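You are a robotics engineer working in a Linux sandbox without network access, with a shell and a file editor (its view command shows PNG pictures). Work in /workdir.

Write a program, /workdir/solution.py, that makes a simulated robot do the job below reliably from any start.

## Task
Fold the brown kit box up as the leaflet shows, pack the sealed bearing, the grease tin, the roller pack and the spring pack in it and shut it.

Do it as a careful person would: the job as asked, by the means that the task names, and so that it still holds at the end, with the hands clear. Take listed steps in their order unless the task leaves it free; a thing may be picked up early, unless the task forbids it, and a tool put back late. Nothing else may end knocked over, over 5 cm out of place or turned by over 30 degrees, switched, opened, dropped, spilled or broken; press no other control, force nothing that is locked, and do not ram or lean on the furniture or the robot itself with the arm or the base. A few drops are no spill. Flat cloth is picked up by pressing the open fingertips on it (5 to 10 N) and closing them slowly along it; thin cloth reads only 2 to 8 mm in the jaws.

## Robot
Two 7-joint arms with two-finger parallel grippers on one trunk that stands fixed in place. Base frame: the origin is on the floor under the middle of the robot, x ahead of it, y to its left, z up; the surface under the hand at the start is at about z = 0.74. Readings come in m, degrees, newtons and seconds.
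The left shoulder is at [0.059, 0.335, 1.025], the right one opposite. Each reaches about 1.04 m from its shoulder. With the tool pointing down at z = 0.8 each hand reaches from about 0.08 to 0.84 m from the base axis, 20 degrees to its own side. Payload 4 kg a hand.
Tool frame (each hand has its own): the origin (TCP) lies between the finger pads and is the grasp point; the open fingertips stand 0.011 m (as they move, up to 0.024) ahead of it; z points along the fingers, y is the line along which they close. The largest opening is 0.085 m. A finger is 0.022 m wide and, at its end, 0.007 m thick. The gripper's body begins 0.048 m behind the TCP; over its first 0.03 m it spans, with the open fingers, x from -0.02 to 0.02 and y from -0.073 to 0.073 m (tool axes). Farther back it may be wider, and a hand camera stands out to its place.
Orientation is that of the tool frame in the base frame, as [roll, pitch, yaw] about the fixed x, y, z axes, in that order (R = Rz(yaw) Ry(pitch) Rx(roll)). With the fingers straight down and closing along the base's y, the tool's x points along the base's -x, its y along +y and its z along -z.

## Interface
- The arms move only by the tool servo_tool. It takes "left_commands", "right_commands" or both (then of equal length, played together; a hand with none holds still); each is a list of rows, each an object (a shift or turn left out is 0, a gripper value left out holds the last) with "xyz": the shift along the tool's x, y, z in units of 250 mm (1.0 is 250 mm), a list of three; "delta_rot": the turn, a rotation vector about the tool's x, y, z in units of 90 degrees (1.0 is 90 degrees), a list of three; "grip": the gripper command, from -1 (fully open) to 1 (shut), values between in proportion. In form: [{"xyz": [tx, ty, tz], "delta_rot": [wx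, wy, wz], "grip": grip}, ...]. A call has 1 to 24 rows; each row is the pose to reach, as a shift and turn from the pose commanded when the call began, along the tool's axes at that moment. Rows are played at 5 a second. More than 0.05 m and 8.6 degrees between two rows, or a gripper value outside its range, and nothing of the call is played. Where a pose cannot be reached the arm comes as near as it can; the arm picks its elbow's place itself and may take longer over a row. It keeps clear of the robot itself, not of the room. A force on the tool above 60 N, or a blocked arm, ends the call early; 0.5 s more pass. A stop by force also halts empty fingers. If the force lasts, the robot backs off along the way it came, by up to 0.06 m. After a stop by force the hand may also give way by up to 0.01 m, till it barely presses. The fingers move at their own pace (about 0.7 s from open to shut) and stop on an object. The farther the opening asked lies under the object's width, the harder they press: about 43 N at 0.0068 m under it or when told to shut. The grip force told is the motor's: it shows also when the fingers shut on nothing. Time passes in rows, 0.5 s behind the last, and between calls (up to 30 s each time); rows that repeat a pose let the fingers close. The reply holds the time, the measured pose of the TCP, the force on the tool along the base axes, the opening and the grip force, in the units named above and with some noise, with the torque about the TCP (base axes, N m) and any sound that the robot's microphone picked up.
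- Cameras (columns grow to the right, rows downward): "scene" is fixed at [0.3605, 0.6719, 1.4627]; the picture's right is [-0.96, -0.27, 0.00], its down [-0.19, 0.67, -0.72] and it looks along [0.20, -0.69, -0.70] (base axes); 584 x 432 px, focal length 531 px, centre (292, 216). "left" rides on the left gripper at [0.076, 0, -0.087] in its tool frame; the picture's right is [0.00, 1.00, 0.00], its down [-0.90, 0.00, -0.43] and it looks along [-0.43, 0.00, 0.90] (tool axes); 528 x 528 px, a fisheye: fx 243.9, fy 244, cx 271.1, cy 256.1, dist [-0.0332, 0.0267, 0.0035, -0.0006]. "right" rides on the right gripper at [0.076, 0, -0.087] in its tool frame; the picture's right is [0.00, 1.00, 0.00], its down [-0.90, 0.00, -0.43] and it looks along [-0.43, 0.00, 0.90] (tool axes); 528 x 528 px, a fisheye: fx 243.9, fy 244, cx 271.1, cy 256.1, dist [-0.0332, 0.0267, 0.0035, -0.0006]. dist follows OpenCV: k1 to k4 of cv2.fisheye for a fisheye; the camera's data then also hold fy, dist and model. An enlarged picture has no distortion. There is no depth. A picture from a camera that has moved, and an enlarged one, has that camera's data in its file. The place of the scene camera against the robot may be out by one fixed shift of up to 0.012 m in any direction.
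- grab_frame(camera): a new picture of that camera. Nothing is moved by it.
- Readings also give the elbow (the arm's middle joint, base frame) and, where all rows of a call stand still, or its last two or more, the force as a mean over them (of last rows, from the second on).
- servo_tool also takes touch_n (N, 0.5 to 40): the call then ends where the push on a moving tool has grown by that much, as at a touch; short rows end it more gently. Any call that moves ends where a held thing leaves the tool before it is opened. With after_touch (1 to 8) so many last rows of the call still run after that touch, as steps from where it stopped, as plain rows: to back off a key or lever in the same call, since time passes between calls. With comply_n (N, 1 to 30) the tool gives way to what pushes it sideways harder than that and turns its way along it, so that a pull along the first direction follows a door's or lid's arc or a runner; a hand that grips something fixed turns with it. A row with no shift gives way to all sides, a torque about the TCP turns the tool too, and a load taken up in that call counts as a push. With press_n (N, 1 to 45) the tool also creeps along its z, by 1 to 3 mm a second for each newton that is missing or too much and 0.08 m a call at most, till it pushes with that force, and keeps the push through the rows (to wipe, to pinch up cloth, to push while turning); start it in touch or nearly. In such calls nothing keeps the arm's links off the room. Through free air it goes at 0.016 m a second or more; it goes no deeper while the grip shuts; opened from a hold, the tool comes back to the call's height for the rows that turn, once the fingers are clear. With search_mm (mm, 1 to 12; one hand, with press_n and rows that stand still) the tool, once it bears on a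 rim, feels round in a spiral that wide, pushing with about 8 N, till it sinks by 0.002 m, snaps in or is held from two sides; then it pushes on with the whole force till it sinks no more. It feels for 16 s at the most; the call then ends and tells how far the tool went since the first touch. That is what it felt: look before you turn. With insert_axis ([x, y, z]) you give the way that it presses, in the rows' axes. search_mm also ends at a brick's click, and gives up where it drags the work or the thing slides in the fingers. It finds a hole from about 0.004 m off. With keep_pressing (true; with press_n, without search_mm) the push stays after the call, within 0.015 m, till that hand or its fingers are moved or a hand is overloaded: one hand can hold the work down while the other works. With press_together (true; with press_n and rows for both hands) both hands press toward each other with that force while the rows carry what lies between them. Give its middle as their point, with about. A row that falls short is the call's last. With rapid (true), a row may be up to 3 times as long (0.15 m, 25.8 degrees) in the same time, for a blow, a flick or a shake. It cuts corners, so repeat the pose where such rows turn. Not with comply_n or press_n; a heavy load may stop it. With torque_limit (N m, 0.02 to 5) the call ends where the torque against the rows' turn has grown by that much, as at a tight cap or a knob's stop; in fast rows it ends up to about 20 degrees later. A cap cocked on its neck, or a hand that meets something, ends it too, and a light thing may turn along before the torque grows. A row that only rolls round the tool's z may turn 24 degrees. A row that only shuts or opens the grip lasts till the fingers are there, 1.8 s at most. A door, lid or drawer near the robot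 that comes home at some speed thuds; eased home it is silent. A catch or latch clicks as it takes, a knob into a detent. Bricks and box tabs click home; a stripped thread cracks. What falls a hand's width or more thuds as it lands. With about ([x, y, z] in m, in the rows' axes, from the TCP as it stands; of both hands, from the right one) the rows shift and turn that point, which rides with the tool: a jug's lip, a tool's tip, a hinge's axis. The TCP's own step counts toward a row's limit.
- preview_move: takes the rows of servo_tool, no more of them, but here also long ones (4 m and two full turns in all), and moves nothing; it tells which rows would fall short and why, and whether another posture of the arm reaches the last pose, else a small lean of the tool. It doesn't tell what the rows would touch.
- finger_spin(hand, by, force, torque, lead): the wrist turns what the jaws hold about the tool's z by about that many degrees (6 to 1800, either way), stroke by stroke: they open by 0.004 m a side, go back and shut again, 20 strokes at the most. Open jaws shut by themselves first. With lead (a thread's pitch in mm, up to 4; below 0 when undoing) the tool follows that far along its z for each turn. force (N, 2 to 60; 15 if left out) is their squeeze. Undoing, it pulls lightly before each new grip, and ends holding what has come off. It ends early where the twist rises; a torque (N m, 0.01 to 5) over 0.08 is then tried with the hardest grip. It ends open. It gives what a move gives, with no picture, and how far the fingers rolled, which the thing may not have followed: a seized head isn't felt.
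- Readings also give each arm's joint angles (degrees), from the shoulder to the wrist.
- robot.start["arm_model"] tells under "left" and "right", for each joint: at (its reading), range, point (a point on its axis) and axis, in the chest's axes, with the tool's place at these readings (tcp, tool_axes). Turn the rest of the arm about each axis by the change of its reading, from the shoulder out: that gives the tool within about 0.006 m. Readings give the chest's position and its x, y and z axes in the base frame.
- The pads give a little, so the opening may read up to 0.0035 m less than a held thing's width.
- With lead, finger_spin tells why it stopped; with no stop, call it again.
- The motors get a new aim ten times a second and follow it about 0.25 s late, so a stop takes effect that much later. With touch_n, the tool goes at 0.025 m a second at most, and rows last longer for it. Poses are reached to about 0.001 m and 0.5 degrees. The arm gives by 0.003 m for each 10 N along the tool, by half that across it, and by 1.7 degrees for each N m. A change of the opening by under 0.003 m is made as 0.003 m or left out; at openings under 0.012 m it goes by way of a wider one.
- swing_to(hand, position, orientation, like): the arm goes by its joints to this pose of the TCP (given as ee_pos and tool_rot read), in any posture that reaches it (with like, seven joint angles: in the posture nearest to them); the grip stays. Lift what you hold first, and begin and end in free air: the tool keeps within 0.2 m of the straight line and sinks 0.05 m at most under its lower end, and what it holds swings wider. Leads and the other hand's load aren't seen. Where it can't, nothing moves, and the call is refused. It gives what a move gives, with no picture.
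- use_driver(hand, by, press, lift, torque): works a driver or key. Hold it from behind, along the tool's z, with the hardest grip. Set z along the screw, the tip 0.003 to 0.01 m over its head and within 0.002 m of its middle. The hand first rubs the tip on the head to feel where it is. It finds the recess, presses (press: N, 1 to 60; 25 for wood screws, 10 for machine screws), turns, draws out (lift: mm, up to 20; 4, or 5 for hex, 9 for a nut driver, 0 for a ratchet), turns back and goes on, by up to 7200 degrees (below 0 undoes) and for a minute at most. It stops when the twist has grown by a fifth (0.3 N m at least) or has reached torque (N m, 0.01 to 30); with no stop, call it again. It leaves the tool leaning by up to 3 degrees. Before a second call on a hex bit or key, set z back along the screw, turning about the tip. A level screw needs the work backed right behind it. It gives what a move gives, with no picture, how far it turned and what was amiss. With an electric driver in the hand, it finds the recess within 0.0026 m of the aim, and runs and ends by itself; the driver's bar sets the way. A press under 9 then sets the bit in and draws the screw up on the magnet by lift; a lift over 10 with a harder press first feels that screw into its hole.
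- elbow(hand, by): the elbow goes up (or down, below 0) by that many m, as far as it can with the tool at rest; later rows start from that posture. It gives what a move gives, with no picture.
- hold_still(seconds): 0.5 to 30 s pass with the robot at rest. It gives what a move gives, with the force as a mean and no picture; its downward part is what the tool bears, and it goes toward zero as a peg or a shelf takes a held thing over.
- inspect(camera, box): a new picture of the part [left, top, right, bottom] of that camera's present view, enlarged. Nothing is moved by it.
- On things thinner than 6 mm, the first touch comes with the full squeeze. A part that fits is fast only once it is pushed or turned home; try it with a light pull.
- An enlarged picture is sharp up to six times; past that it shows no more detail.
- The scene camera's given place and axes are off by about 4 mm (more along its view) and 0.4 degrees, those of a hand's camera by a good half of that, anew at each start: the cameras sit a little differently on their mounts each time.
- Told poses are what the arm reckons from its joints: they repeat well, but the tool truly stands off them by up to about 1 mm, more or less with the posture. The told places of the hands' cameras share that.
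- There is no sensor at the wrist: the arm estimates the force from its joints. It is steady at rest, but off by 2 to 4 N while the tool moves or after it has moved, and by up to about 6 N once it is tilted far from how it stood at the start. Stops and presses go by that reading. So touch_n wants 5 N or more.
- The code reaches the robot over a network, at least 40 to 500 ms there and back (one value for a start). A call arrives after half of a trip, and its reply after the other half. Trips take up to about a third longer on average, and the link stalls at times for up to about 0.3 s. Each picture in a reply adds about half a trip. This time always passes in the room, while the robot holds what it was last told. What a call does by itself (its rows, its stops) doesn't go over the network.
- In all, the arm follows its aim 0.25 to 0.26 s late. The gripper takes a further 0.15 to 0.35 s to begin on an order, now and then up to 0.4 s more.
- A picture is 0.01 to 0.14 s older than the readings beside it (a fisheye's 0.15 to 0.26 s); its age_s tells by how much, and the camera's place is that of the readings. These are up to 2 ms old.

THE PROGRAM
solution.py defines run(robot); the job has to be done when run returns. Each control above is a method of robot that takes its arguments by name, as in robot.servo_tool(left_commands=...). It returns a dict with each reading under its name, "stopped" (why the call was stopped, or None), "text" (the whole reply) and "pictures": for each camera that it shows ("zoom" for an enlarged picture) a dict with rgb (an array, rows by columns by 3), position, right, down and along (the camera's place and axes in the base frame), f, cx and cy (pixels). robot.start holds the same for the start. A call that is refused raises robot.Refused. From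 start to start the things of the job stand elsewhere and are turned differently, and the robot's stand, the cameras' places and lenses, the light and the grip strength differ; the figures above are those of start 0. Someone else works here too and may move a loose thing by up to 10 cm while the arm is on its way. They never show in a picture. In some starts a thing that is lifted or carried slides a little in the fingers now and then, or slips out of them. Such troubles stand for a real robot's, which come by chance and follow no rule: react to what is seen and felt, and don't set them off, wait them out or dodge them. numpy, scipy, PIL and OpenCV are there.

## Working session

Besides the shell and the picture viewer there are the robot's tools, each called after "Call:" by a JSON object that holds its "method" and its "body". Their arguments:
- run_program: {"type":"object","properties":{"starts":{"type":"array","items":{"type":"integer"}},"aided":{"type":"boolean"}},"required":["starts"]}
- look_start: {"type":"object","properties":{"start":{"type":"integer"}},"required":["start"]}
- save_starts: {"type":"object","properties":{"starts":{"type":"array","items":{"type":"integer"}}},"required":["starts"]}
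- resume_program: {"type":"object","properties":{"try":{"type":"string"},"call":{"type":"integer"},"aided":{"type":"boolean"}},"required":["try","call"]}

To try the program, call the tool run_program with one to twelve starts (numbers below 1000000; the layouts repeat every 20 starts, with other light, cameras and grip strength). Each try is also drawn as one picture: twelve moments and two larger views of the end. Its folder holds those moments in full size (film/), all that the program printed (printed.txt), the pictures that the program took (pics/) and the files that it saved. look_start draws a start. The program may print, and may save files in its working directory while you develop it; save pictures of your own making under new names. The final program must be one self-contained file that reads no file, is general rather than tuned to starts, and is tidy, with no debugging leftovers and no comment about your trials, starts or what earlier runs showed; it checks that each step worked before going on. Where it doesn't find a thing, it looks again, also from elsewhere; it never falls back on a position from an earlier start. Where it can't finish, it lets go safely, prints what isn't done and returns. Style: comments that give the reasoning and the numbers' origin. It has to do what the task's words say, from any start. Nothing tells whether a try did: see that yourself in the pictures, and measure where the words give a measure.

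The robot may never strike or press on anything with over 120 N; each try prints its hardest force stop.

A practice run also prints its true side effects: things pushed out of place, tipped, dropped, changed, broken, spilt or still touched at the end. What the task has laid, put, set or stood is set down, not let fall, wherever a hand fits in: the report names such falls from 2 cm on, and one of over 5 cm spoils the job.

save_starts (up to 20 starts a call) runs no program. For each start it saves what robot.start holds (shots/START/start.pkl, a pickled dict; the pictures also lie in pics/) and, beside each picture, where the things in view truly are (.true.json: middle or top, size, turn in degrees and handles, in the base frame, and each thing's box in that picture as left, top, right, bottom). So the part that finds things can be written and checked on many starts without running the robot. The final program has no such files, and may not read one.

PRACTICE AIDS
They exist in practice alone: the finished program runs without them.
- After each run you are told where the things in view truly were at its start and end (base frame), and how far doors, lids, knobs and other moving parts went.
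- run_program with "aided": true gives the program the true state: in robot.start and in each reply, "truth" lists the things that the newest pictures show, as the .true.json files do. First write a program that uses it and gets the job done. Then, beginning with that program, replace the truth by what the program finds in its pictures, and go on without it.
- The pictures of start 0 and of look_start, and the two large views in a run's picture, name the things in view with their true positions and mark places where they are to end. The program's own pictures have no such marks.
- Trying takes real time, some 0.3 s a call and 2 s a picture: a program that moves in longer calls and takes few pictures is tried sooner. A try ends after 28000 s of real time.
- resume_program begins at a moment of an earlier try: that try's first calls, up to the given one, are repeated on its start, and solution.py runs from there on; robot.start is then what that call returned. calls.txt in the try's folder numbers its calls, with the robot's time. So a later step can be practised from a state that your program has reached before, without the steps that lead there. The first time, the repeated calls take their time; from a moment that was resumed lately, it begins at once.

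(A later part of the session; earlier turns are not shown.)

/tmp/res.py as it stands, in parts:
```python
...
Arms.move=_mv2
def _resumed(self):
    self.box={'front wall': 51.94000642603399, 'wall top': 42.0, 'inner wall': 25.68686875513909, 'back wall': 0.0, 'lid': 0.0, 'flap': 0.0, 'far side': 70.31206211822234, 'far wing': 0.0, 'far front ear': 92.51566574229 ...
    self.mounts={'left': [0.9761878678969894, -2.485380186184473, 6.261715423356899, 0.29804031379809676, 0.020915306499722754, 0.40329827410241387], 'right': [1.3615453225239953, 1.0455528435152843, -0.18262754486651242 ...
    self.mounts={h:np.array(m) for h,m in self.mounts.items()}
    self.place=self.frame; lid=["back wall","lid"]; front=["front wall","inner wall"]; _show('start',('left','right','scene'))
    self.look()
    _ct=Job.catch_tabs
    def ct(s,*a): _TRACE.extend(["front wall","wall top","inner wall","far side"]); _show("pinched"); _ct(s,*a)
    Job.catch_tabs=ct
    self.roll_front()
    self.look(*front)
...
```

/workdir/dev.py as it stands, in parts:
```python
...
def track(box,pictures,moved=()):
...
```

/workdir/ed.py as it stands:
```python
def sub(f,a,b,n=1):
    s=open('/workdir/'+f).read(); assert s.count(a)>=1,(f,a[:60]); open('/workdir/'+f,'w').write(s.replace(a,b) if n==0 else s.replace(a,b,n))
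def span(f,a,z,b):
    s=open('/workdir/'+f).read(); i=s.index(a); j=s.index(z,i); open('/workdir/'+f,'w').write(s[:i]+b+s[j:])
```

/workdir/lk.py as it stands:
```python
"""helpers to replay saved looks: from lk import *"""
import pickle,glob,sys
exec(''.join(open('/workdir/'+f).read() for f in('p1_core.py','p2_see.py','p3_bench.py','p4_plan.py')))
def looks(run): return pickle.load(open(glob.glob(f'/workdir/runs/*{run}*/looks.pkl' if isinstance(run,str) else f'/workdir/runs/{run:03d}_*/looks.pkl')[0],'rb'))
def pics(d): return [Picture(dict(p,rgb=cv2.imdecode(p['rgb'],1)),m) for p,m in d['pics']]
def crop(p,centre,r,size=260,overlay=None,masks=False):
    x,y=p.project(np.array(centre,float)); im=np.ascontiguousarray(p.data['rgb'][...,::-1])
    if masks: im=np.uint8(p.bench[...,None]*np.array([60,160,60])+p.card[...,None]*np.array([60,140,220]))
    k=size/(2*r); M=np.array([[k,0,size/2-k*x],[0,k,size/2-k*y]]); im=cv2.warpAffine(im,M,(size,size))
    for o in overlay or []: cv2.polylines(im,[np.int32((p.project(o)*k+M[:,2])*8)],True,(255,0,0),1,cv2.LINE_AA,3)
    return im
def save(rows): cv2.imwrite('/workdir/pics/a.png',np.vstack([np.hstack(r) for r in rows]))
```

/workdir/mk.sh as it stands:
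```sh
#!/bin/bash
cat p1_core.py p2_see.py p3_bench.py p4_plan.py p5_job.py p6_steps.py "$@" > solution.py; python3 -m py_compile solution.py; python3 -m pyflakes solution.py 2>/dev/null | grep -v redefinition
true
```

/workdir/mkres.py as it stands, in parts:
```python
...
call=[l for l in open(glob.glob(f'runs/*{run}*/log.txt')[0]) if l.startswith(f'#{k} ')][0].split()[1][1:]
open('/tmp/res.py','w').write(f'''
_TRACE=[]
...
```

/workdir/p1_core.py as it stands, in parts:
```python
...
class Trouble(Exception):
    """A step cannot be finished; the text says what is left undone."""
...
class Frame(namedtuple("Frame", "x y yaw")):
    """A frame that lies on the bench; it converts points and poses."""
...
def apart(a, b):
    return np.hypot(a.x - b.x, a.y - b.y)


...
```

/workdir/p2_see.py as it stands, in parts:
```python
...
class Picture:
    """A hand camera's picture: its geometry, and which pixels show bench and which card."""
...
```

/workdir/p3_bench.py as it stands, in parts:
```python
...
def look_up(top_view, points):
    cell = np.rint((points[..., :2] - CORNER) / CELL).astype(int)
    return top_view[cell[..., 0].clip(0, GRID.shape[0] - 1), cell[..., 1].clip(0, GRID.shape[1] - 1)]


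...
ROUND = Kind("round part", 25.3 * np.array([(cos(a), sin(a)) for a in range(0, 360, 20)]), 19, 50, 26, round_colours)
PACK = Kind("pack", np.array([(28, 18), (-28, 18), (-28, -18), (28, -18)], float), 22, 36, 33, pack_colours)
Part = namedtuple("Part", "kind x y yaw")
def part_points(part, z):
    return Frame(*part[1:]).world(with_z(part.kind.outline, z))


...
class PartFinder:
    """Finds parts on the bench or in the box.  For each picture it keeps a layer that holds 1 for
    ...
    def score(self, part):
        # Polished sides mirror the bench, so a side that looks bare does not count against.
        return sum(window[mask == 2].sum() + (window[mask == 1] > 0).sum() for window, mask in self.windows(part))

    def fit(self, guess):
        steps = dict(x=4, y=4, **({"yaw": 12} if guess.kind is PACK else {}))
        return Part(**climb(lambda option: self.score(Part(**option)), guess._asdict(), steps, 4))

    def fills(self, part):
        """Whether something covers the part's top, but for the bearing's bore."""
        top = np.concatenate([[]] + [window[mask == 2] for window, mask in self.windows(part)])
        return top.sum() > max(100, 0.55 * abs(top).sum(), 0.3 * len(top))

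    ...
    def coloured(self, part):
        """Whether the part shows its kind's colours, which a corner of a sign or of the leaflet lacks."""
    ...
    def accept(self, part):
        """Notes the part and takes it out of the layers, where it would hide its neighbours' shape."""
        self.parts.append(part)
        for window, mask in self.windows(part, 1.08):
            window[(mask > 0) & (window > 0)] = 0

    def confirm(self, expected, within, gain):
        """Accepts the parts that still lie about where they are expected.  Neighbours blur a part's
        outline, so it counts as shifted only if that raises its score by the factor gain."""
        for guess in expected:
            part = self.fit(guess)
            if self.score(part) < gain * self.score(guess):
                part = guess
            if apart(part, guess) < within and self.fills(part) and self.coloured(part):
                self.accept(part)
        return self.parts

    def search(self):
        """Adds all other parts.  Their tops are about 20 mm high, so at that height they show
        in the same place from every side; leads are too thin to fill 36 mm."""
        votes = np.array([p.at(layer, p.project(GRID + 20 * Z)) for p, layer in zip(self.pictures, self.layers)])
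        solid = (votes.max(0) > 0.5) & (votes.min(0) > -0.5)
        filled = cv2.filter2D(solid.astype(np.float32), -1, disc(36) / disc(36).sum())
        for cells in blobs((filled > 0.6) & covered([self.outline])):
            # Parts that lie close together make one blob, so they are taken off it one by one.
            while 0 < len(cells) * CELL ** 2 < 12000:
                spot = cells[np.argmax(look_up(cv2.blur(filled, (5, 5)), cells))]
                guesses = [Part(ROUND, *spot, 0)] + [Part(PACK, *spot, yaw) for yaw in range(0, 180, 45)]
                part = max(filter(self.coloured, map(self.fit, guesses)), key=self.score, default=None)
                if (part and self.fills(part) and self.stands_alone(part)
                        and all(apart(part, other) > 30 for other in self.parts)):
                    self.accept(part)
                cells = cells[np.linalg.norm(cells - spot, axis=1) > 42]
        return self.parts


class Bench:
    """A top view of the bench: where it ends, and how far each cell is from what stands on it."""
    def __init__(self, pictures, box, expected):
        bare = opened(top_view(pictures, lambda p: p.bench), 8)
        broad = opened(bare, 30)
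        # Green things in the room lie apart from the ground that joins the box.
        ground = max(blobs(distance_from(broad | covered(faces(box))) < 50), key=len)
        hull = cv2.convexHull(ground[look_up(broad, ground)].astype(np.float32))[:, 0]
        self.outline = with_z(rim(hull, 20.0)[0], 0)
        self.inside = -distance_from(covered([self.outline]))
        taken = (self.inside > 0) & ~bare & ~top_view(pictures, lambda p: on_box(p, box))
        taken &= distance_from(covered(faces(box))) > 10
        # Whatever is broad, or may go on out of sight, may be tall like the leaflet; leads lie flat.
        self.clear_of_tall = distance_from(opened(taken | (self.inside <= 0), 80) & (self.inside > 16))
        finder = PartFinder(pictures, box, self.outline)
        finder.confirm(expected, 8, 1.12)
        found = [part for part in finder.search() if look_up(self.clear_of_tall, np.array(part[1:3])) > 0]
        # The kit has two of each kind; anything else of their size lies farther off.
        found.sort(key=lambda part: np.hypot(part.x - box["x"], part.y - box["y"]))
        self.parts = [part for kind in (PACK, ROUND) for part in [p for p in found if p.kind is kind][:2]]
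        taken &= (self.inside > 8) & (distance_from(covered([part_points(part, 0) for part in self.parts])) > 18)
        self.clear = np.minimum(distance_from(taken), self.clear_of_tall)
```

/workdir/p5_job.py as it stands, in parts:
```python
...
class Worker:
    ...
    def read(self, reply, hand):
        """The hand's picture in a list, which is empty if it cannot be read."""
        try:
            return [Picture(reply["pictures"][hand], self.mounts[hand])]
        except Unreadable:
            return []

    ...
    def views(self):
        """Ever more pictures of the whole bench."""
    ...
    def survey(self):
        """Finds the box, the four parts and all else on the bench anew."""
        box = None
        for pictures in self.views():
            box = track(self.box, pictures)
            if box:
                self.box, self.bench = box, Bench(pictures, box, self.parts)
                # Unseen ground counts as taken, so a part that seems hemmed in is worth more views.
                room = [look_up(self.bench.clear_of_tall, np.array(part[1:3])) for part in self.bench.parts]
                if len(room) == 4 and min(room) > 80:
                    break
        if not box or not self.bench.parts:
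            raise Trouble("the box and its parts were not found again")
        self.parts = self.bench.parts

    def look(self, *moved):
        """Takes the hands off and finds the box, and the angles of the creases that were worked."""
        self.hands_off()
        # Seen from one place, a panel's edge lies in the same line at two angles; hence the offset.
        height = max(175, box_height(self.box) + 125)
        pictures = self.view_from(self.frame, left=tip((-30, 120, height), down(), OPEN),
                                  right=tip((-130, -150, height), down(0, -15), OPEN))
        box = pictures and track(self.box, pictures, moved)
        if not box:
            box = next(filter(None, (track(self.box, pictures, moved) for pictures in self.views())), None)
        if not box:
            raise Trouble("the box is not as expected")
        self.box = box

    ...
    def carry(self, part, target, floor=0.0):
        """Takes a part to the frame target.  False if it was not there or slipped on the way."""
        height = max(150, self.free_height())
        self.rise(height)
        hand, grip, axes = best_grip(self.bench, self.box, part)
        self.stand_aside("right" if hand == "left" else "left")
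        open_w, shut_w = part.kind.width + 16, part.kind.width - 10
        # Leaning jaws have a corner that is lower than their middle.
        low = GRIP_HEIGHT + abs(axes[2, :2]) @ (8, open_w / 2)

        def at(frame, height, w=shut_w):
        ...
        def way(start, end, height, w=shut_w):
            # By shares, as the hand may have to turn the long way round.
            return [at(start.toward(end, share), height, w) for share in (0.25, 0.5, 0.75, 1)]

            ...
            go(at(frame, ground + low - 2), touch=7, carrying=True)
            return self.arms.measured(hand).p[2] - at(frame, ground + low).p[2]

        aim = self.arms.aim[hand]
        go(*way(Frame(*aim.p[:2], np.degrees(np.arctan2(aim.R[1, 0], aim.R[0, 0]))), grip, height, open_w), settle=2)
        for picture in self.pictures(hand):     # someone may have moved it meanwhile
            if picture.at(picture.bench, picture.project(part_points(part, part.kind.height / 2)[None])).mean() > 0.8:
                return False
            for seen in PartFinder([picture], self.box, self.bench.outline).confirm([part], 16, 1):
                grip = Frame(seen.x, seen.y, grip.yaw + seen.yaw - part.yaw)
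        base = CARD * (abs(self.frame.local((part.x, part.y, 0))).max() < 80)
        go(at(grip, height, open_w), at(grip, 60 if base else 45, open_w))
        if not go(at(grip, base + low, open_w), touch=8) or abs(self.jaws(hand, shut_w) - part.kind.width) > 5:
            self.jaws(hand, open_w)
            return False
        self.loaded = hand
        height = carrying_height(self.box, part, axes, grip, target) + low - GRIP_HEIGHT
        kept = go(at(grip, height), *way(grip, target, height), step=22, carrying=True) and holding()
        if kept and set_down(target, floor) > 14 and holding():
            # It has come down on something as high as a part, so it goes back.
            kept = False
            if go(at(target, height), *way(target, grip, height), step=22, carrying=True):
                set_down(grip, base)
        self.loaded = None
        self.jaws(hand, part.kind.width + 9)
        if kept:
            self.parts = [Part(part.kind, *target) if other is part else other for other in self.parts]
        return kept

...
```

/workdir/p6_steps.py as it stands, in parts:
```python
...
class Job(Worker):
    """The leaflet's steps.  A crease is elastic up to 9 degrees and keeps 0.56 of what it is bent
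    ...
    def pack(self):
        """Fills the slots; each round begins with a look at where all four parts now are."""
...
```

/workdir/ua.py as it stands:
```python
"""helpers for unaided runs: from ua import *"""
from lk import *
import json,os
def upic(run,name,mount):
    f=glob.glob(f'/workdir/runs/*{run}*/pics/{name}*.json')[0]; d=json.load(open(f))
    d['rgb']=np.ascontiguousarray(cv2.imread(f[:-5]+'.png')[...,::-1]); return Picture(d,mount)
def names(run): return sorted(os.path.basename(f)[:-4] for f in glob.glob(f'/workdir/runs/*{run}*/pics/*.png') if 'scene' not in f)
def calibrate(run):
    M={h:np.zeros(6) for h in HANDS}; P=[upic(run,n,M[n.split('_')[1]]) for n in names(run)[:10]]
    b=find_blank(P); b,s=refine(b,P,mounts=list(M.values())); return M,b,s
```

```bash
cd /workdir; python3 - <<'E'
from ed import *
s=open('p5_job.py').read()
a=s.index('        box = None\n        for pictures in self.views():\n            box = track(self.box, pictures)')
z=s.index('    def look(self, *moved):')
s=s[:a]+'''        best = None
        for pictures in self.views():
            box = track(self.box, pictures)
            if not box:
                continue
            self.box, bench = box, Bench(pictures, box, self.parts)
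            if not best or len(bench.parts) >= len(best.parts):
                best = bench
            # Unseen ground counts as taken, so a part that seems hemmed in is worth more views.
            if sum(look_up(best.clear_of_tall, np.array(part[1:3])) > 60 for part in best.parts) == 4:
                break
        if not best or not best.parts:
            raise Trouble("the box and its parts were not found again")
        self.bench, self.parts = best, best.parts

'''+s[z:]
open('p5_job.py','w').write(s)
import pickle,numpy as np
M,bx=pickle.load(open('/tmp/s117.pkl','rb'))
open('/tmp/res.py','w').write(f'''
def _resumed(self):
    self.box={ {a:float(b) for a,b in bx.items()} }
    self.mounts={ {h:[float(x) for x in m] for h,m in M.items()} }
    self.mounts={{h:np.array(m) for h,m in self.mounts.items()}}
    self.place=self.frame
    self.pack()
    self.look()
Job.run=_resumed
''')
E
./mk.sh dev.py /tmp/res.py
```

```text
(no output)
```

Call:
{"method": "resume_program", "body": {"try": "089_start117", "call": 452, "aided": true}}

```text
start 117: the program ran to its end; ended at 1651 s after 228 calls; force stops 0; side effects: none; picture: runs/090_start117/film.png
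truly, at the start (base frame, m): brown kit box middle [0.631, -0.03, 0.741], turned -167.0 degrees; sealed bearing middle [0.85, 0.191, 0.749], turned 72.0 degrees; brown kit box inside top [0.631, -0.032, 0.743], turned -167.0 degrees; grease tin middle [0.558, 0.323, 0.75], turned -114.0 degrees; roller pack middle [0.49, -0.393, 0.751], turned -32.0 degrees; spring pack middle [0.686, -0.403, 0.751], turned -96.0 degrees; brown kit box right lid wing middle [0.586, -0.266, 0.741], turned to 0.0 degrees (shut 90.0, open 0.0); brown kit box right back ear middle [0.552, -0.161, 0.741], turned to 0.0 degrees (shut 90.0, open 0.0); brown kit box lid middle [0.679, -0.242, 0.741], turned to 0.0 degrees (shut 90.0, open 0.0); brown kit box back wall middle [0.656, -0.138, 0.741], turned to -0.0 degrees (shut 90.0, open 0.0); brown kit box right side middle [0.527, -0.053, 0.741], turned to 0.0 degrees (shut 90.0, open 0.0); brown kit box inner wall middle [0.594, 0.133, 0.741], turned to 0.0 degrees (shut 90.0, open 0.0); brown kit box lid flap middle [0.702, -0.341, 0.741], turned to 0.0 degrees (shut 90.0, open 0.0); brown kit box wall top middle [0.6, 0.106, 0.741], turned to -0.0 degrees (shut 90.0, open 0.0); brown kit box right front ear middle [0.503, 0.056, 0.741], turned to -0.0 degrees (shut 90.0, open 0.0); brown kit box front wall middle [0.606, 0.079, 0.741], turned to -0.0 degrees (shut 90.0, open 0.0)
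truly, at the end (base frame, m): brown kit box middle [0.544, 0.018, 0.741], turned 179.0 degrees; sealed bearing middle [0.85, 0.191, 0.749], turned 72.0 degrees; brown kit box inside top [0.544, 0.016, 0.743], turned 179.0 degrees; grease tin middle [0.579, 0.038, 0.753], turned -115.0 degrees; roller pack middle [0.506, -0.021, 0.754], turned -1.0 degrees; spring pack middle [0.576, -0.023, 0.754], turned 180.0 degrees; brown kit box wall top middle [0.545, 0.101, 0.79], turned to 93.7 degrees (shut 90.0, open 0.0); brown kit box left side middle [0.626, 0.017, 0.766], turned to 89.6 degrees (shut 90.0, open 0.0); brown kit box left back ear middle [0.597, -0.063, 0.766], turned to 95.9 degrees (shut 90.0, open 0.0); brown kit box right back ear middle [0.489, -0.063, 0.766], turned to 94.3 degrees (shut 90.0, open 0.0); brown kit box left lid wing middle [0.631, -0.179, 0.82], turned to 48.0 degrees (shut 90.0, open 0.0); brown kit box inner wall middle [0.545, 0.097, 0.766], turned to 85.5 degrees (shut 90.0, open 0.0); brown kit box front wall middle [0.545, 0.105, 0.766], turned to 89.4 degrees (shut 90.0, open 0.0); brown kit box back wall middle [0.542, -0.09, 0.754], turned to 30.1 degrees (shut 90.0, open 0.0); brown kit box right side middle [0.462, 0.019, 0.766], turned to 89.7 degrees (shut 90.0, open 0.0); brown kit box lid middle [0.541, -0.182, 0.806], turned to -0.6 degrees (shut 90.0, open 0.0)
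truly, parts that move: brown kit box right lid wing turns from 90 (shut) to 0 (open) degrees: 0 at the start, -0.3 to 93.9 on the way, 47.5 at the end; brown kit box right back ear turns from 90 (shut) to 0 (open) degrees: 0 at the start, 0 to 172 on the way, 94.3 at the end; brown kit box lid turns from 90 (shut) to 0 (open) degrees: 0 at the start, -1.5 to 11.1 on the way, -0.6 at the end; brown kit box back wall turns from 90 (shut) to 0 (open) degrees: -0 at the start, -1.9 to 30.1 on the way, 30.1 at the end; brown kit box right side turns from 90 (shut) to 0 (open) degrees: 0 at the start, 0 to 132.2 on the way, 89.7 at the end; brown kit box inner wall turns from 90 (shut) to 0 (open) degrees: 0 at the start, 0 to 100.8 on the way, 85.5 at the end; brown kit box lid flap turns from 90 (shut) to 0 (open) degrees: 0 at the start, -0.6 to 104 on the way, 52.1 at the end; brown kit box wall top turns from 90 (shut) to 0 (open) degrees: -0 at the start, -0 to 98.7 on the way, 93.7 at the end
Not done: not all parts are packed
```

```bash
cd /workdir; head -24 runs/090_start117/log.txt | cut -c1-220; grep -n "carry\|go:\|set_down" runs/090_start117/moves.txt | head -12 | cut -c1-360
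```

```text
#0 c6 t1118 _resumed/pack/survey (544,17,-1) err(-0.2,-1.2,0.5) F=90/89 T=90/94 I=90/85 B=30/30 P=50/52 Fw=49/48 Ns=90/90 Nw=47/48 Nf=90/90 Nb=90/94 
#1 c9 t1126 _resumed/pack/survey (544,17,-1) err(-0.2,-1.2,0.5) 
#2 c12 t1136 _resumed/pack/survey (544,17,-1) err(-0.3,-1.4,0.4) 
   stop carry:1167 stopped in row 2 (right hand): the force on the tool changed by as muc
   carry p [580.  -8.  98.] -> [577. -22.  -1.] False
#3 c25 t1169 _resumed/pack/survey (544,17,-1) err(-0.3,-1.1,0.5) 
#4 c28 t1176 _resumed/pack/survey (544,17,-1) err(-0.3,-1.1,0.5) 
#5 c31 t1184 _resumed/pack/survey (544,17,-1) err(-0.3,-1.4,0.4) 
   stop carry:1167 stopped in row 2 (right hand): the force on the tool changed by as muc
   carry p [580.  -8.  98.] -> [577. -22.  -1.] False
#6 c44 t1213 _resumed/pack/survey (544,17,-1) err(-0.4,-1.1,0.5) 
#7 c47 t1219 _resumed/pack/survey (544,17,-1) err(-0.4,-1.1,0.5) 
#8 c50 t1226 _resumed/pack/survey (544,17,-1) err(-0.3,-1.3,0.4) 
   stop carry:1167 stopped in row 2 (right hand): the force on the tool changed by as muc
   carry p [580.  -8.  98.] -> [577. -22.  -1.] False
#9 c63 t1256 _resumed/pack/survey (544,17,-1) err(-0.3,-1.2,0.5) 
#10 c66 t1262 _resumed/pack/survey (544,17,-1) err(-0.3,-1.3,0.5) 
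#11 c69 t1269 _resumed/pack/survey (544,16,-1) err(-0.4,-1.6,0.5) 
   stop carry:1167 stopped in row 2 (right hand): the force on the tool changed by as muc
   carry p [580.  -8.  98.] -> [577. -22.  -1.] False
#12 c82 t1298 _resumed/pack/survey (544,17,-1) err(-0.4,-0.9,0.5) 
#13 c85 t1305 _resumed/pack/survey (544,17,-1) err(-0.3,-0.9,0.5) 
#14 c88 t1313 _resumed/pack/survey (544,17,-1) err(-0.4,-1.1,0.5) 
   stop carry:1167 stopped in row 2 (right hand): the force on the tool changed by as muc
6:c14 carry:1159 r p[ 36 -23 183] lag[-0.   0.8  0.5] F[-1  1  2] w52.0 q[33,46,3,56,-2,78,-113] 
7:c16 carry:1166 r p[ 37 -24  61] lag[1.1 0.4 1.2] F[-1  1  2] w52.0 q[33,53,3,66,-3,62,-112] 
8:c17 carry:1167 r p[ 37 -23  25] lag[0. 0. 0.] F[-1  1  3] w52.0 q[33,56,3,67,-4,58,-112] stopped in row 2 (right hand): the force on the tool changed by as much as was asked; the commanded pose now lies on the row's line, as far along as the tool got stopped in row 2 (right hand): the force on the tool changed by as much as was asked; the commanded pose no
9:c18 carry:1168 r p[ 37 -23  25] lag[-0.   0.1  0.1] F[-1  1  3] w52.0 q[33,55,3,67,-4,58,-112] 
16:c33 carry:1159 r p[ 35 -24 182] lag[-1.1  0.1 -0.1] F[0 1 1] w51.6 q[36,46,11,56,-8,79,-109] 
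17:c35 carry:1166 r p[ 36 -24  60] lag[ 0.  -0.2 -0.2] F[0 0 3] w51.6 q[36,53,9,66,-8,62,-109] 
18:c36 carry:1167 r p[ 35 -24  25] lag[0. 0. 0.] F[0 0 5] w52.0 q[36,56,9,67,-9,58,-108] stopped in row 2 (right hand): the force on the tool changed by as much as was asked; the commanded pose now lies on the row's line, as far along as the tool got stopped in row 2 (right hand): the force on the tool changed by as much as was asked; the commanded pose now 
19:c37 carry:1168 r p[ 36 -24  25] lag[0.1 0.1 0.1] F[0 0 4] w52.0 q[36,55,9,67,-9,58,-108] 
26:c52 carry:1159 r p[ 37 -24 183] lag[0.8 0.1 0.6] F[-1 -1  2] w52.0 q[39,47,17,56,-12,79,-107] 
27:c54 carry:1166 r p[ 38 -25  61] lag[ 1.6 -0.3  0.7] F[-1  1  2] w52.0 q[39,53,16,66,-14,63,-105] 
28:c55 carry:1167 r p[ 38 -24  25] lag[0. 0. 0.] F[0 0 4] w52.0 q[39,56,15,67,-15,59,-105] stopped in row 2 (right hand): the force on the tool changed by as much as was asked; the commanded pose now lies on the row's line, as far along as the tool got stopped in row 2 (right hand): the force on the tool changed by as much as was asked; the commanded pose no
29:c56 carry:1168 r p[ 38 -24  25] lag[-0.1  0.1  0.1] F[0 0 3] w52.0 q[39,56,15,67,-15,59,-105] 
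```

```bash
cd /workdir; python3 - <<'E'
from lk import *
L=looks('090_start117')
for i in (0,1,2):
    d=L[i]; P=pics(d); b=track(d['box'],P); B=Bench(P,b,[])
    print(i,len(P),[(q.kind.name[0],round(q.x),round(q.y),round(q.yaw),int(look_up(B.clear_of_tall,np.array(q[1:3])))) for q in B.parts])
    F=PartFinder(P,b,B.outline)
    print([round(F.score(Part(PACK,*a))) for a in ((576,-23,0),(580,-8,98))],F.fit(Part(PACK,576,-23,0))[1:],round(F.score(F.fit(Part(PACK,576,-23,0)))), round(F.score(Part(ROUND,579,38,0))))
    B2=Bench(P,b,[Part(ROUND,579,38,0),Part(PACK,506,-21,0)]); print('  others known',[(q.kind.name[0],round(q.x),round(q.y),round(q.yaw)) for q in B2.parts])
F=PartFinder(P,b,B.outline)
r1=[crop(p,(545,10,15),55,158) for p in P]
r2=[]
for p,l in zip(P,F.layers):
    q=Picture(dict(p.data),p.mount); q.data=dict(p.data,rgb=np.repeat(np.uint8((l+1)*127)[...,None],3,2)); r2.append(crop(q,(545,10,15),55,158,[part_points(Part(PACK,576,-23,0),22)]))
save([r1,r2])
E
```

```text
0 4 [('p', 576, -21, 9, 300), ('p', 506, -22, 4, 368), ('r', 578, 38, 0, 297), ('r', 844, 200, 0, 24)]
[1948, 1975] (np.float64(576.0), np.float64(-21.0), np.float64(3.0)) 2034 2090
  others known [('p', 576, -22, 8), ('p', 506, -21, 0), ('r', 579, 38, 0), ('r', 844, 200, 0)]
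1 6 [('p', 576, -21, 9, 300), ('p', 506, -22, 4, 368), ('r', 578, 38, 0, 302), ('r', 848, 196, 0, 41)]
[1948, 1975] (np.float64(576.0), np.float64(-21.0), np.float64(3.0)) 2034 2090
  others known [('p', 576, -22, 8), ('p', 506, -21, 0), ('r', 579, 38, 0), ('r', 848, 196, 0)]
2 8 [('p', 580, -8, 98, 296), ('p', 506, -22, 0, 368), ('r', 578, 40, 0, 303), ('r', 847, 193, 0, 159)]
[2791, 2896] (576, np.float64(-21.0), np.float64(3.0)) 2891 2931
  others known [('p', 577, -22, 3), ('p', 506, -21, 0), ('r', 579, 38, 0), ('r', 847, 193, 0)]
```

View /workdir/pics/a.png

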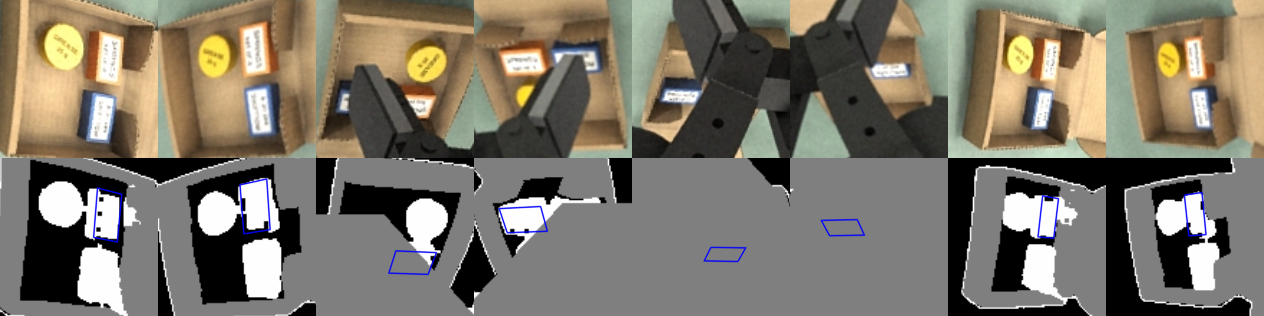

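```bash
cd /workdir; python3 - <<'E'
from ed import *
s=open('p3_bench.py').read()
a=s.index('    def confirm(self, expected, within, gain):'); z=s.index('    def search(self):')
s=s[:a]+'''    def confirm(self, expected, within, gain):
        """Accepts and returns the part if it still lies about where it is expected.  Neighbours blur
        its outline, so it counts as shifted only if that raises its score by the factor gain."""
        part = self.fit(expected)
        if self.score(part) < gain * self.score(expected):
            part = expected
        if apart(part, expected) < within and self.fills(part) and self.coloured(part):
            self.accept(part)
            return part
        return None

'''+s[z:]
open('p3_bench.py','w').write(s)
sub('p3_bench.py','''        finder.confirm(expected, 8, 1.12)
''','''        for part in expected:
            finder.confirm(part, 8, 1.12)
''')
sub('p5_job.py','''            for seen in PartFinder([picture], self.box, self.bench.outline).confirm([part], 16, 1):
                grip = Frame(seen.x, seen.y, grip.yaw + seen.yaw - part.yaw)
''','''            finder = PartFinder([picture], self.box, self.bench.outline)
            for other in self.parts:
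                finder.accept(other)
            seen = finder.confirm(part, 16, 1) or part
            grip = Frame(seen.x, seen.y, grip.yaw + seen.yaw - part.yaw)
''')
sub('p5_job.py','''        """Takes a part to the frame target.  False if it was not there or slipped on the way."""
        height''','''        """Takes a part to the frame target.  False if it was not there or slipped on the way;
        it is then looked for anew."""
        self.parts = [other for other in self.parts if other is not part]
        height''')
sub('p5_job.py','''            self.parts = [Part(part.kind, *target) if other is part else other for other in self.parts]
''','''            self.parts.append(Part(part.kind, *target))
''')
E
./mk.sh dev.py /tmp/res.py
```

```text
(no output)
```

Call:
{"method": "resume_program", "body": {"try": "089_start117", "call": 452, "aided": true}}

```text
start 117: the program ran to its end; ended at 1193 s after 32 calls; force stops 0; side effects: none; picture: runs/091_start117/film.png
truly, at the start (base frame, m): brown kit box middle [0.631, -0.03, 0.741], turned -167.0 degrees; sealed bearing middle [0.85, 0.191, 0.749], turned 72.0 degrees; brown kit box inside top [0.631, -0.032, 0.743], turned -167.0 degrees; grease tin middle [0.558, 0.323, 0.75], turned -114.0 degrees; roller pack middle [0.49, -0.393, 0.751], turned -32.0 degrees; spring pack middle [0.686, -0.403, 0.751], turned -96.0 degrees; brown kit box right lid wing middle [0.586, -0.266, 0.741], turned to 0.0 degrees (shut 90.0, open 0.0); brown kit box right back ear middle [0.552, -0.161, 0.741], turned to 0.0 degrees (shut 90.0, open 0.0); brown kit box lid middle [0.679, -0.242, 0.741], turned to 0.0 degrees (shut 90.0, open 0.0); brown kit box back wall middle [0.656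, -0.138, 0.741], turned to -0.0 degrees (shut 90.0, open 0.0); brown kit box right side middle [0.527, -0.053, 0.741], turned to 0.0 degrees (shut 90.0, open 0.0); brown kit box inner wall middle [0.594, 0.133, 0.741], turned to 0.0 degrees (shut 90.0, open 0.0); brown kit box lid flap middle [0.702, -0.341, 0.741], turned to 0.0 degrees (shut 90.0, open 0.0); brown kit box wall top middle [0.6, 0.106, 0.741], turned to -0.0 degrees (shut 90.0, open 0.0); brown kit box right front ear middle [0.503, 0.056, 0.741], turned to -0.0 degrees (shut 90.0, open 0.0); brown kit box front wall middle [0.606, 0.079, 0.741], turned to -0.0 degrees (shut 90.0, open 0.0)
truly, at the end (base frame, m): brown kit box middle [0.544, 0.018, 0.741], turned 179.0 degrees; sealed bearing middle [0.511, 0.038, 0.752], turned 82.0 degrees; brown kit box inside top [0.544, 0.016, 0.743], turned 179.0 degrees; grease tin middle [0.578, 0.038, 0.753], turned -115.0 degrees; roller pack middle [0.506, -0.024, 0.754], turned 1.0 degrees; spring pack middle [0.575, -0.023, 0.754], turned 180.0 degrees; brown kit box right lid wing middle [0.451, -0.177, 0.82], turned to 47.5 degrees (shut 90.0, open 0.0); brown kit box lid flap middle [0.539, -0.256, 0.867], turned to 52.1 degrees (shut 90.0, open 0.0); brown kit box wall top middle [0.545, 0.101, 0.79], turned to 93.7 degrees (shut 90.0, open 0.0); brown kit box lid middle [0.54, -0.182, 0.807], turned to -0.4 degrees (shut 90.0, open 0.0); brown kit box front wall middle [0.545, 0.104, 0.766], turned to 89.4 degrees (shut 90.0, open 0.0); brown kit box inner wall middle [0.545, 0.097, 0.766], turned to 85.4 degrees (shut 90.0, open 0.0); brown kit box right back ear middle [0.488, -0.063, 0.766], turned to 94.4 degrees (shut 90.0, open 0.0);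 brown kit box right side middle [0.462, 0.019, 0.766], turned to 89.8 degrees (shut 90.0, open 0.0); brown kit box back wall middle [0.542, -0.09, 0.754], turned to 30.1 degrees (shut 90.0, open 0.0); brown kit box left lid wing middle [0.63, -0.18, 0.82], turned to 48.0 degrees (shut 90.0, open 0.0)
truly, parts that move: brown kit box right lid wing turns from 90 (shut) to 0 (open) degrees: 0 at the start, 0 to 47.5 on the way, 47.5 at the end; brown kit box right back ear turns from 90 (shut) to 0 (open) degrees: 0 at the start, 0 to 94.4 on the way, 94.4 at the end; brown kit box lid turns from 90 (shut) to 0 (open) degrees: 0 at the start, -0.4 to 0 on the way, -0.4 at the end; brown kit box back wall turns from 90 (shut) to 0 (open) degrees: -0 at the start, -0 to 30.1 on the way, 30.1 at the end; brown kit box right side turns from 90 (shut) to 0 (open) degrees: 0 at the start, 0 to 89.8 on the way, 89.8 at the end; brown kit box inner wall turns from 90 (shut) to 0 (open) degrees: 0 at the start, 0 to 85.4 on the way, 85.4 at the end; brown kit box lid flap turns from 90 (shut) to 0 (open) degrees: 0 at the start, 0 to 52.1 on the way, 52.1 at the end; brown kit box wall top turns from 90 (shut) to 0 (open) degrees: -0 at the start, -0 to 93.7 on the way, 93.7 at the end
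The box is folded, packed and shut.
```

```bash
cd /workdir; cut -c1-150 runs/091_start117/log.txt | head -30; grep -n "carry\|go:\|set_down" runs/091_start117/moves.txt | tail -8 | cut -c1-130
```

```text
#0 c6 t1118 _resumed/pack/survey (544,17,-1) err(-0.3,-1.2,0.5) F=90/89 T=90/94 I=90/85 B=30/30 P=50/52 Fw=49/48 Ff=90/90 Ns=90/90 Nw=47/48 Nb=90/94 
#1 c9 t1125 _resumed/pack/survey (544,17,-1) err(-0.3,-1.2,0.5) 
#2 c12 t1135 _resumed/pack/survey (544,17,-1) err(-0.4,-1.5,0.5) 
   carry r [848. 192.   0.] -> [511.  39.  -1.] True
   moved sealed bearing [0.85, 0.191, 0.749] -> [0.511, 0.038, 0.752] tilt 0
#3 c29 t1182 _resumed/pack/survey (544,17,-1) err(-0.3,-1.0,0.5) 
#4 c32 t1191 _resumed/look (543,17,-1) err(-0.7,-0.8,0.4) 
6:c14 carry:1162 l p[302 180 183] lag[-0.1  1.2 -0. ] F[ 1  1 -1] w66.0 q[7,62,-14,28,13,70,2] 
7:c16 carry:1172 l p[303 178  44] lag[-0.1  1.1 -1. ] F[-1 -1 -2] w66.0 q[7,72,-12,30,12,62,1] 
8:c17 carry:1173 l p[303 179   7] lag[-0.3  1.4 -0.5] F[-2  1 -1] w66.0 q[7,75,-12,28,12,61,2] 
9:c18 carry:1173 l p[303 179   4] lag[-0.4  1.8 -0.6] F[-2  2 -1] w52.0 q[7,75,-12,28,12,61,2] 
10:c20 carry:1178 l p[-33  23  90] lag[0.6 0.6 0.6] F[-1  0 -2] w52.0 q[41,35,2,99,17,36,-52] 
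11:c21 set_down:1158 l p[-33  21  11] lag[ 0.7 -0.6  0.8] F[ 0  0 -1] w51.6 q[43,44,5,102,18,24,-55] 
12:c22 carry:1185 l p[-33  22  13] lag[ 0.5 -0.3  1. ] F[ 0 -1  0] w59.2 q[43,44,5,102,18,24,-55] 
```

```bash
cd /workdir; for r in runs/0[6-9]*; do [ -f $r/moves.txt ] && grep -H "carry.*left the tool\|set_down.*left the tool" $r/moves.txt | sed -E 's/runs.//; s/.moves.txt//; s/lag.*(w[0-9.]+) q[^ ]* (stopped in row [0-9]+).*/\1 \2/' ; done; echo; for r in runs/0[6-9]*; do [ -f $r/log.txt ] && grep -H -A3 "carry.*False" $r/log.txt | grep "carry.*False\|moved" | sed -E 's/runs.//; s/.log.txt//' | cut -c1-130; done | grep -v "^090"; cat runs/0[6-9]*/log.txt | grep -c "   carry"
```

```text
072_start54:c716 carry:1132 l p[141 303  85] w39.9 stopped in row 5
072_start54:c741 carry:1132 l p[ 89 171  86] w39.9 stopped in row 12
073_start21:c27 carry:1152 l p[-179  275   40] w40.0 stopped in row 6
077_start24:c486 carry:1153 l p[-20 302  85] w37.5 stopped in row 7
077_start37:c445 carry:1153 l p[274 153  96] w39.6 stopped in row 6

062_start7:   carry p [284.  99. 262.] -> [428. 372.  82.] False
066_start13:   carry p [ 410. -198.   42.] -> [ 408. -272.   42.] False
066_start13-   moved spring pack [0.41, -0.198, 0.751] -> [0.39, -0.286, 0.751] tilt 0
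066_start7:   carry p [ 516. -280.   51.] -> [ 524. -340.   51.] False
066_start7-   moved spring pack [0.516, -0.277, 0.751] -> [0.464, -0.263, 0.751] tilt 0
072_start23:   carry p [814. 144. 100.] -> [585.   3.  -1.] False
072_start23-   moved box leaflet [0.901, 0.052, 0.873] -> [0.917, 0.053, 0.873] tilt 0
072_start23:   carry p [844. 136. 114.] -> [586.   3.  -1.] False
072_start23-   moved roller pack [0.466, -0.343, 0.751] -> [0.521, 0.004, 0.754] tilt 0
072_start23:   carry p [860. 156. 105.] -> [585.   3.  -1.] False
072_start23:   carry p [561. 363. 183.] -> [586.   3.  -1.] False
072_start23:   carry p [890. 100.  90.] -> [586.   3.  -1.] False
072_start23:   carry p [574. 364.  -3.] -> [586.   3.  -1.] False
072_start23-   moved box leaflet [0.941, 0.052, 0.873] -> [0.954, 0.051, 0.873] tilt 0
072_start23:   carry p [852. 179. 102.] -> [585.   3.  -1.] False
072_start23:   carry p [684. 402.   0.] -> [585.   3.  -1.] False
072_start23:   carry p [708. 366.  -3.] -> [586.   3.  -1.] False
072_start23:   carry p [562. 363.   0.] -> [585.   3.  -1.] False
072_start23:   carry p [573. 362.   0.] -> [585.   3.  -1.] False
072_start54:   carry p [ 409. -148.   54.] -> [384. 200.  54.] False
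072_start54-   moved spring pack [0.406, -0.148, 0.751] -> [0.408, -0.216, 0.751] tilt 0
072_start54:   carry r [684. 299.   0.] -> [573.  14.   0.] False
072_start54:   carry r [684. 298.   0.] -> [573.  13.   0.] False
072_start54-   moved sealed bearing [0.683, 0.298, 0.749] -> [0.647, 0.196, 0.749] tilt 0
072_start72:   carry p [847. 202.  26.] -> [508. -23.   1.] False
072_start72:   carry p [847. 203.  26.] -> [508. -23.   1.] False
072_start72:   carry p [847. 199.  26.] -> [508. -23.   1.] False
072_start72:   carry p [843. 203.  26.] -> [508. -23.   1.] False
072_start72:   carry p [847. 205.  26.] -> [508. -23.   1.] False
072_start72:   carry p [847. 201.  26.] -> [508. -23.   1.] False
072_start72:   carry p [843. 201.  26.] -> [508. -23.   1.] False
072_start72:   carry p [846. 205.  26.] -> [508. -23.   1.] False
072_start72:   carry p [846. 205.  26.] -> [508. -23.   1.] False
072_start72:   carry p [846. 204.  26.] -> [508. -23.   1.] False
072_start72:   carry p [850. 208.  26.] -> [508. -23.   1.] False
072_start89:   carry r [480. 360.   0.] -> [474. 131.   9.] False
072_start89-   moved sealed bearing [0.48, 0.36, 0.749] -> [0.444, 0.301, 0.749] tilt 0
073_start21:   carry r [491. 237.   0.] -> [464. 264.   0.] False
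073_start21-   moved sealed bearing [0.492, 0.238, 0.749] -> [0.491, 0.25, 0.749] tilt 0
073_start21:   carry r [490. 250.   0.] -> [477. -14.  -1.] False
073_start21-   moved sealed bearing [0.491, 0.25, 0.749] -> [0.448, 0.201, 0.749] tilt 0
073_start24:   carry p [ 554. -239.   21.] -> [ 692. -288.   21.] False
073_start24-   moved spring pack [0.554, -0.24, 0.751] -> [0.463, -0.248, 0.751] tilt 0
073_start40:   carry r [548. 298.   0.] -> [604. 312.   0.] False
073_start40-   moved grease tin [0.546, 0.297, 0.75] -> [0.642, 0.296, 0.75] tilt 0
073_start65:   carry p [ 440. -624.   22.] -> [588.  13.   2.] False
073_start65-   moved spring pack [0.434, -0.625, 0.751] -> [0.442, -0.555, 0.751] tilt 0
073_start68:   carry p [ 446. -202.   74.] -> [ 432. -312.   74.] False
073_start68-   moved roller pack [0.446, -0.204, 0.751] -> [0.511, -0.205, 0.751] tilt 0
073_start71:   carry p [ 388. -641.  -58.] -> [442. -33.  10.] False
073_start75:   carry r [513. 283.   0.] -> [524.  13.  -0.] False
073_start75-   moved sealed bearing [0.514, 0.284, 0.749] -> [0.494, 0.202, 0.749] tilt 0
077_start24:   carry r [490. 472.   0.] -> [547. 151.  -1.] False
077_start24-   moved grease tin [0.489, 0.473, 0.75] -> [0.495, 0.433, 0.75] tilt 0
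077_start34:   carry p [ 448. -337.    6.] -> [ 384. -592.    6.] False
077_start34-   moved roller pack [0.449, -0.339, 0.751] -> [0.389, -0.332, 0.751] tilt 0
077_start37:   carry r [848. 192.   0.] -> [513.  52.  -1.] False
077_start37-   moved sealed bearing [0.85, 0.191, 0.749] -> [0.835, 0.186, 0.749] tilt 0
077_start39:   carry r [338. 392.   0.] -> [443.  94.   8.] False
077_start39-   moved sealed bearing [0.338, 0.393, 0.749] -> [0.291, 0.339, 0.749] tilt 0
086_start105:   carry p [ 433. -374.   27.] -> [517.   9.   0.] False
086_start105-   moved spring pack [0.429, -0.376, 0.751] -> [0.513, 0.009, 0.754] tilt 0
086_start200:   carry p [503.  28. -36.] -> [499.  20.   0.] False
086_start200:   carry p [503.  28. -36.] -> [499.  20.   0.] False
086_start200:   carry p [503.  30. -36.] -> [499.  20.   0.] False
086_start201:   carry r [657. 218.   0.] -> [560.  12.  -3.] False
086_start201-   moved grease tin [0.656, 0.216, 0.75] -> [0.581, 0.245, 0.75] tilt 0
272
```

```bash
cd /workdir; ./mk.sh; awk 'length>120' solution.py | wc -l; tail -5 solution.py; cp solution.py old/v092_solution.py; mkdir -p old/v092; cp p*.py old/v092/
```

```text
0
        try:
            job.let_go()
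            job.rise(230)
        except (Trouble, robot.Refused) as further:
            print("The hands could not be taken clear:", further)
```

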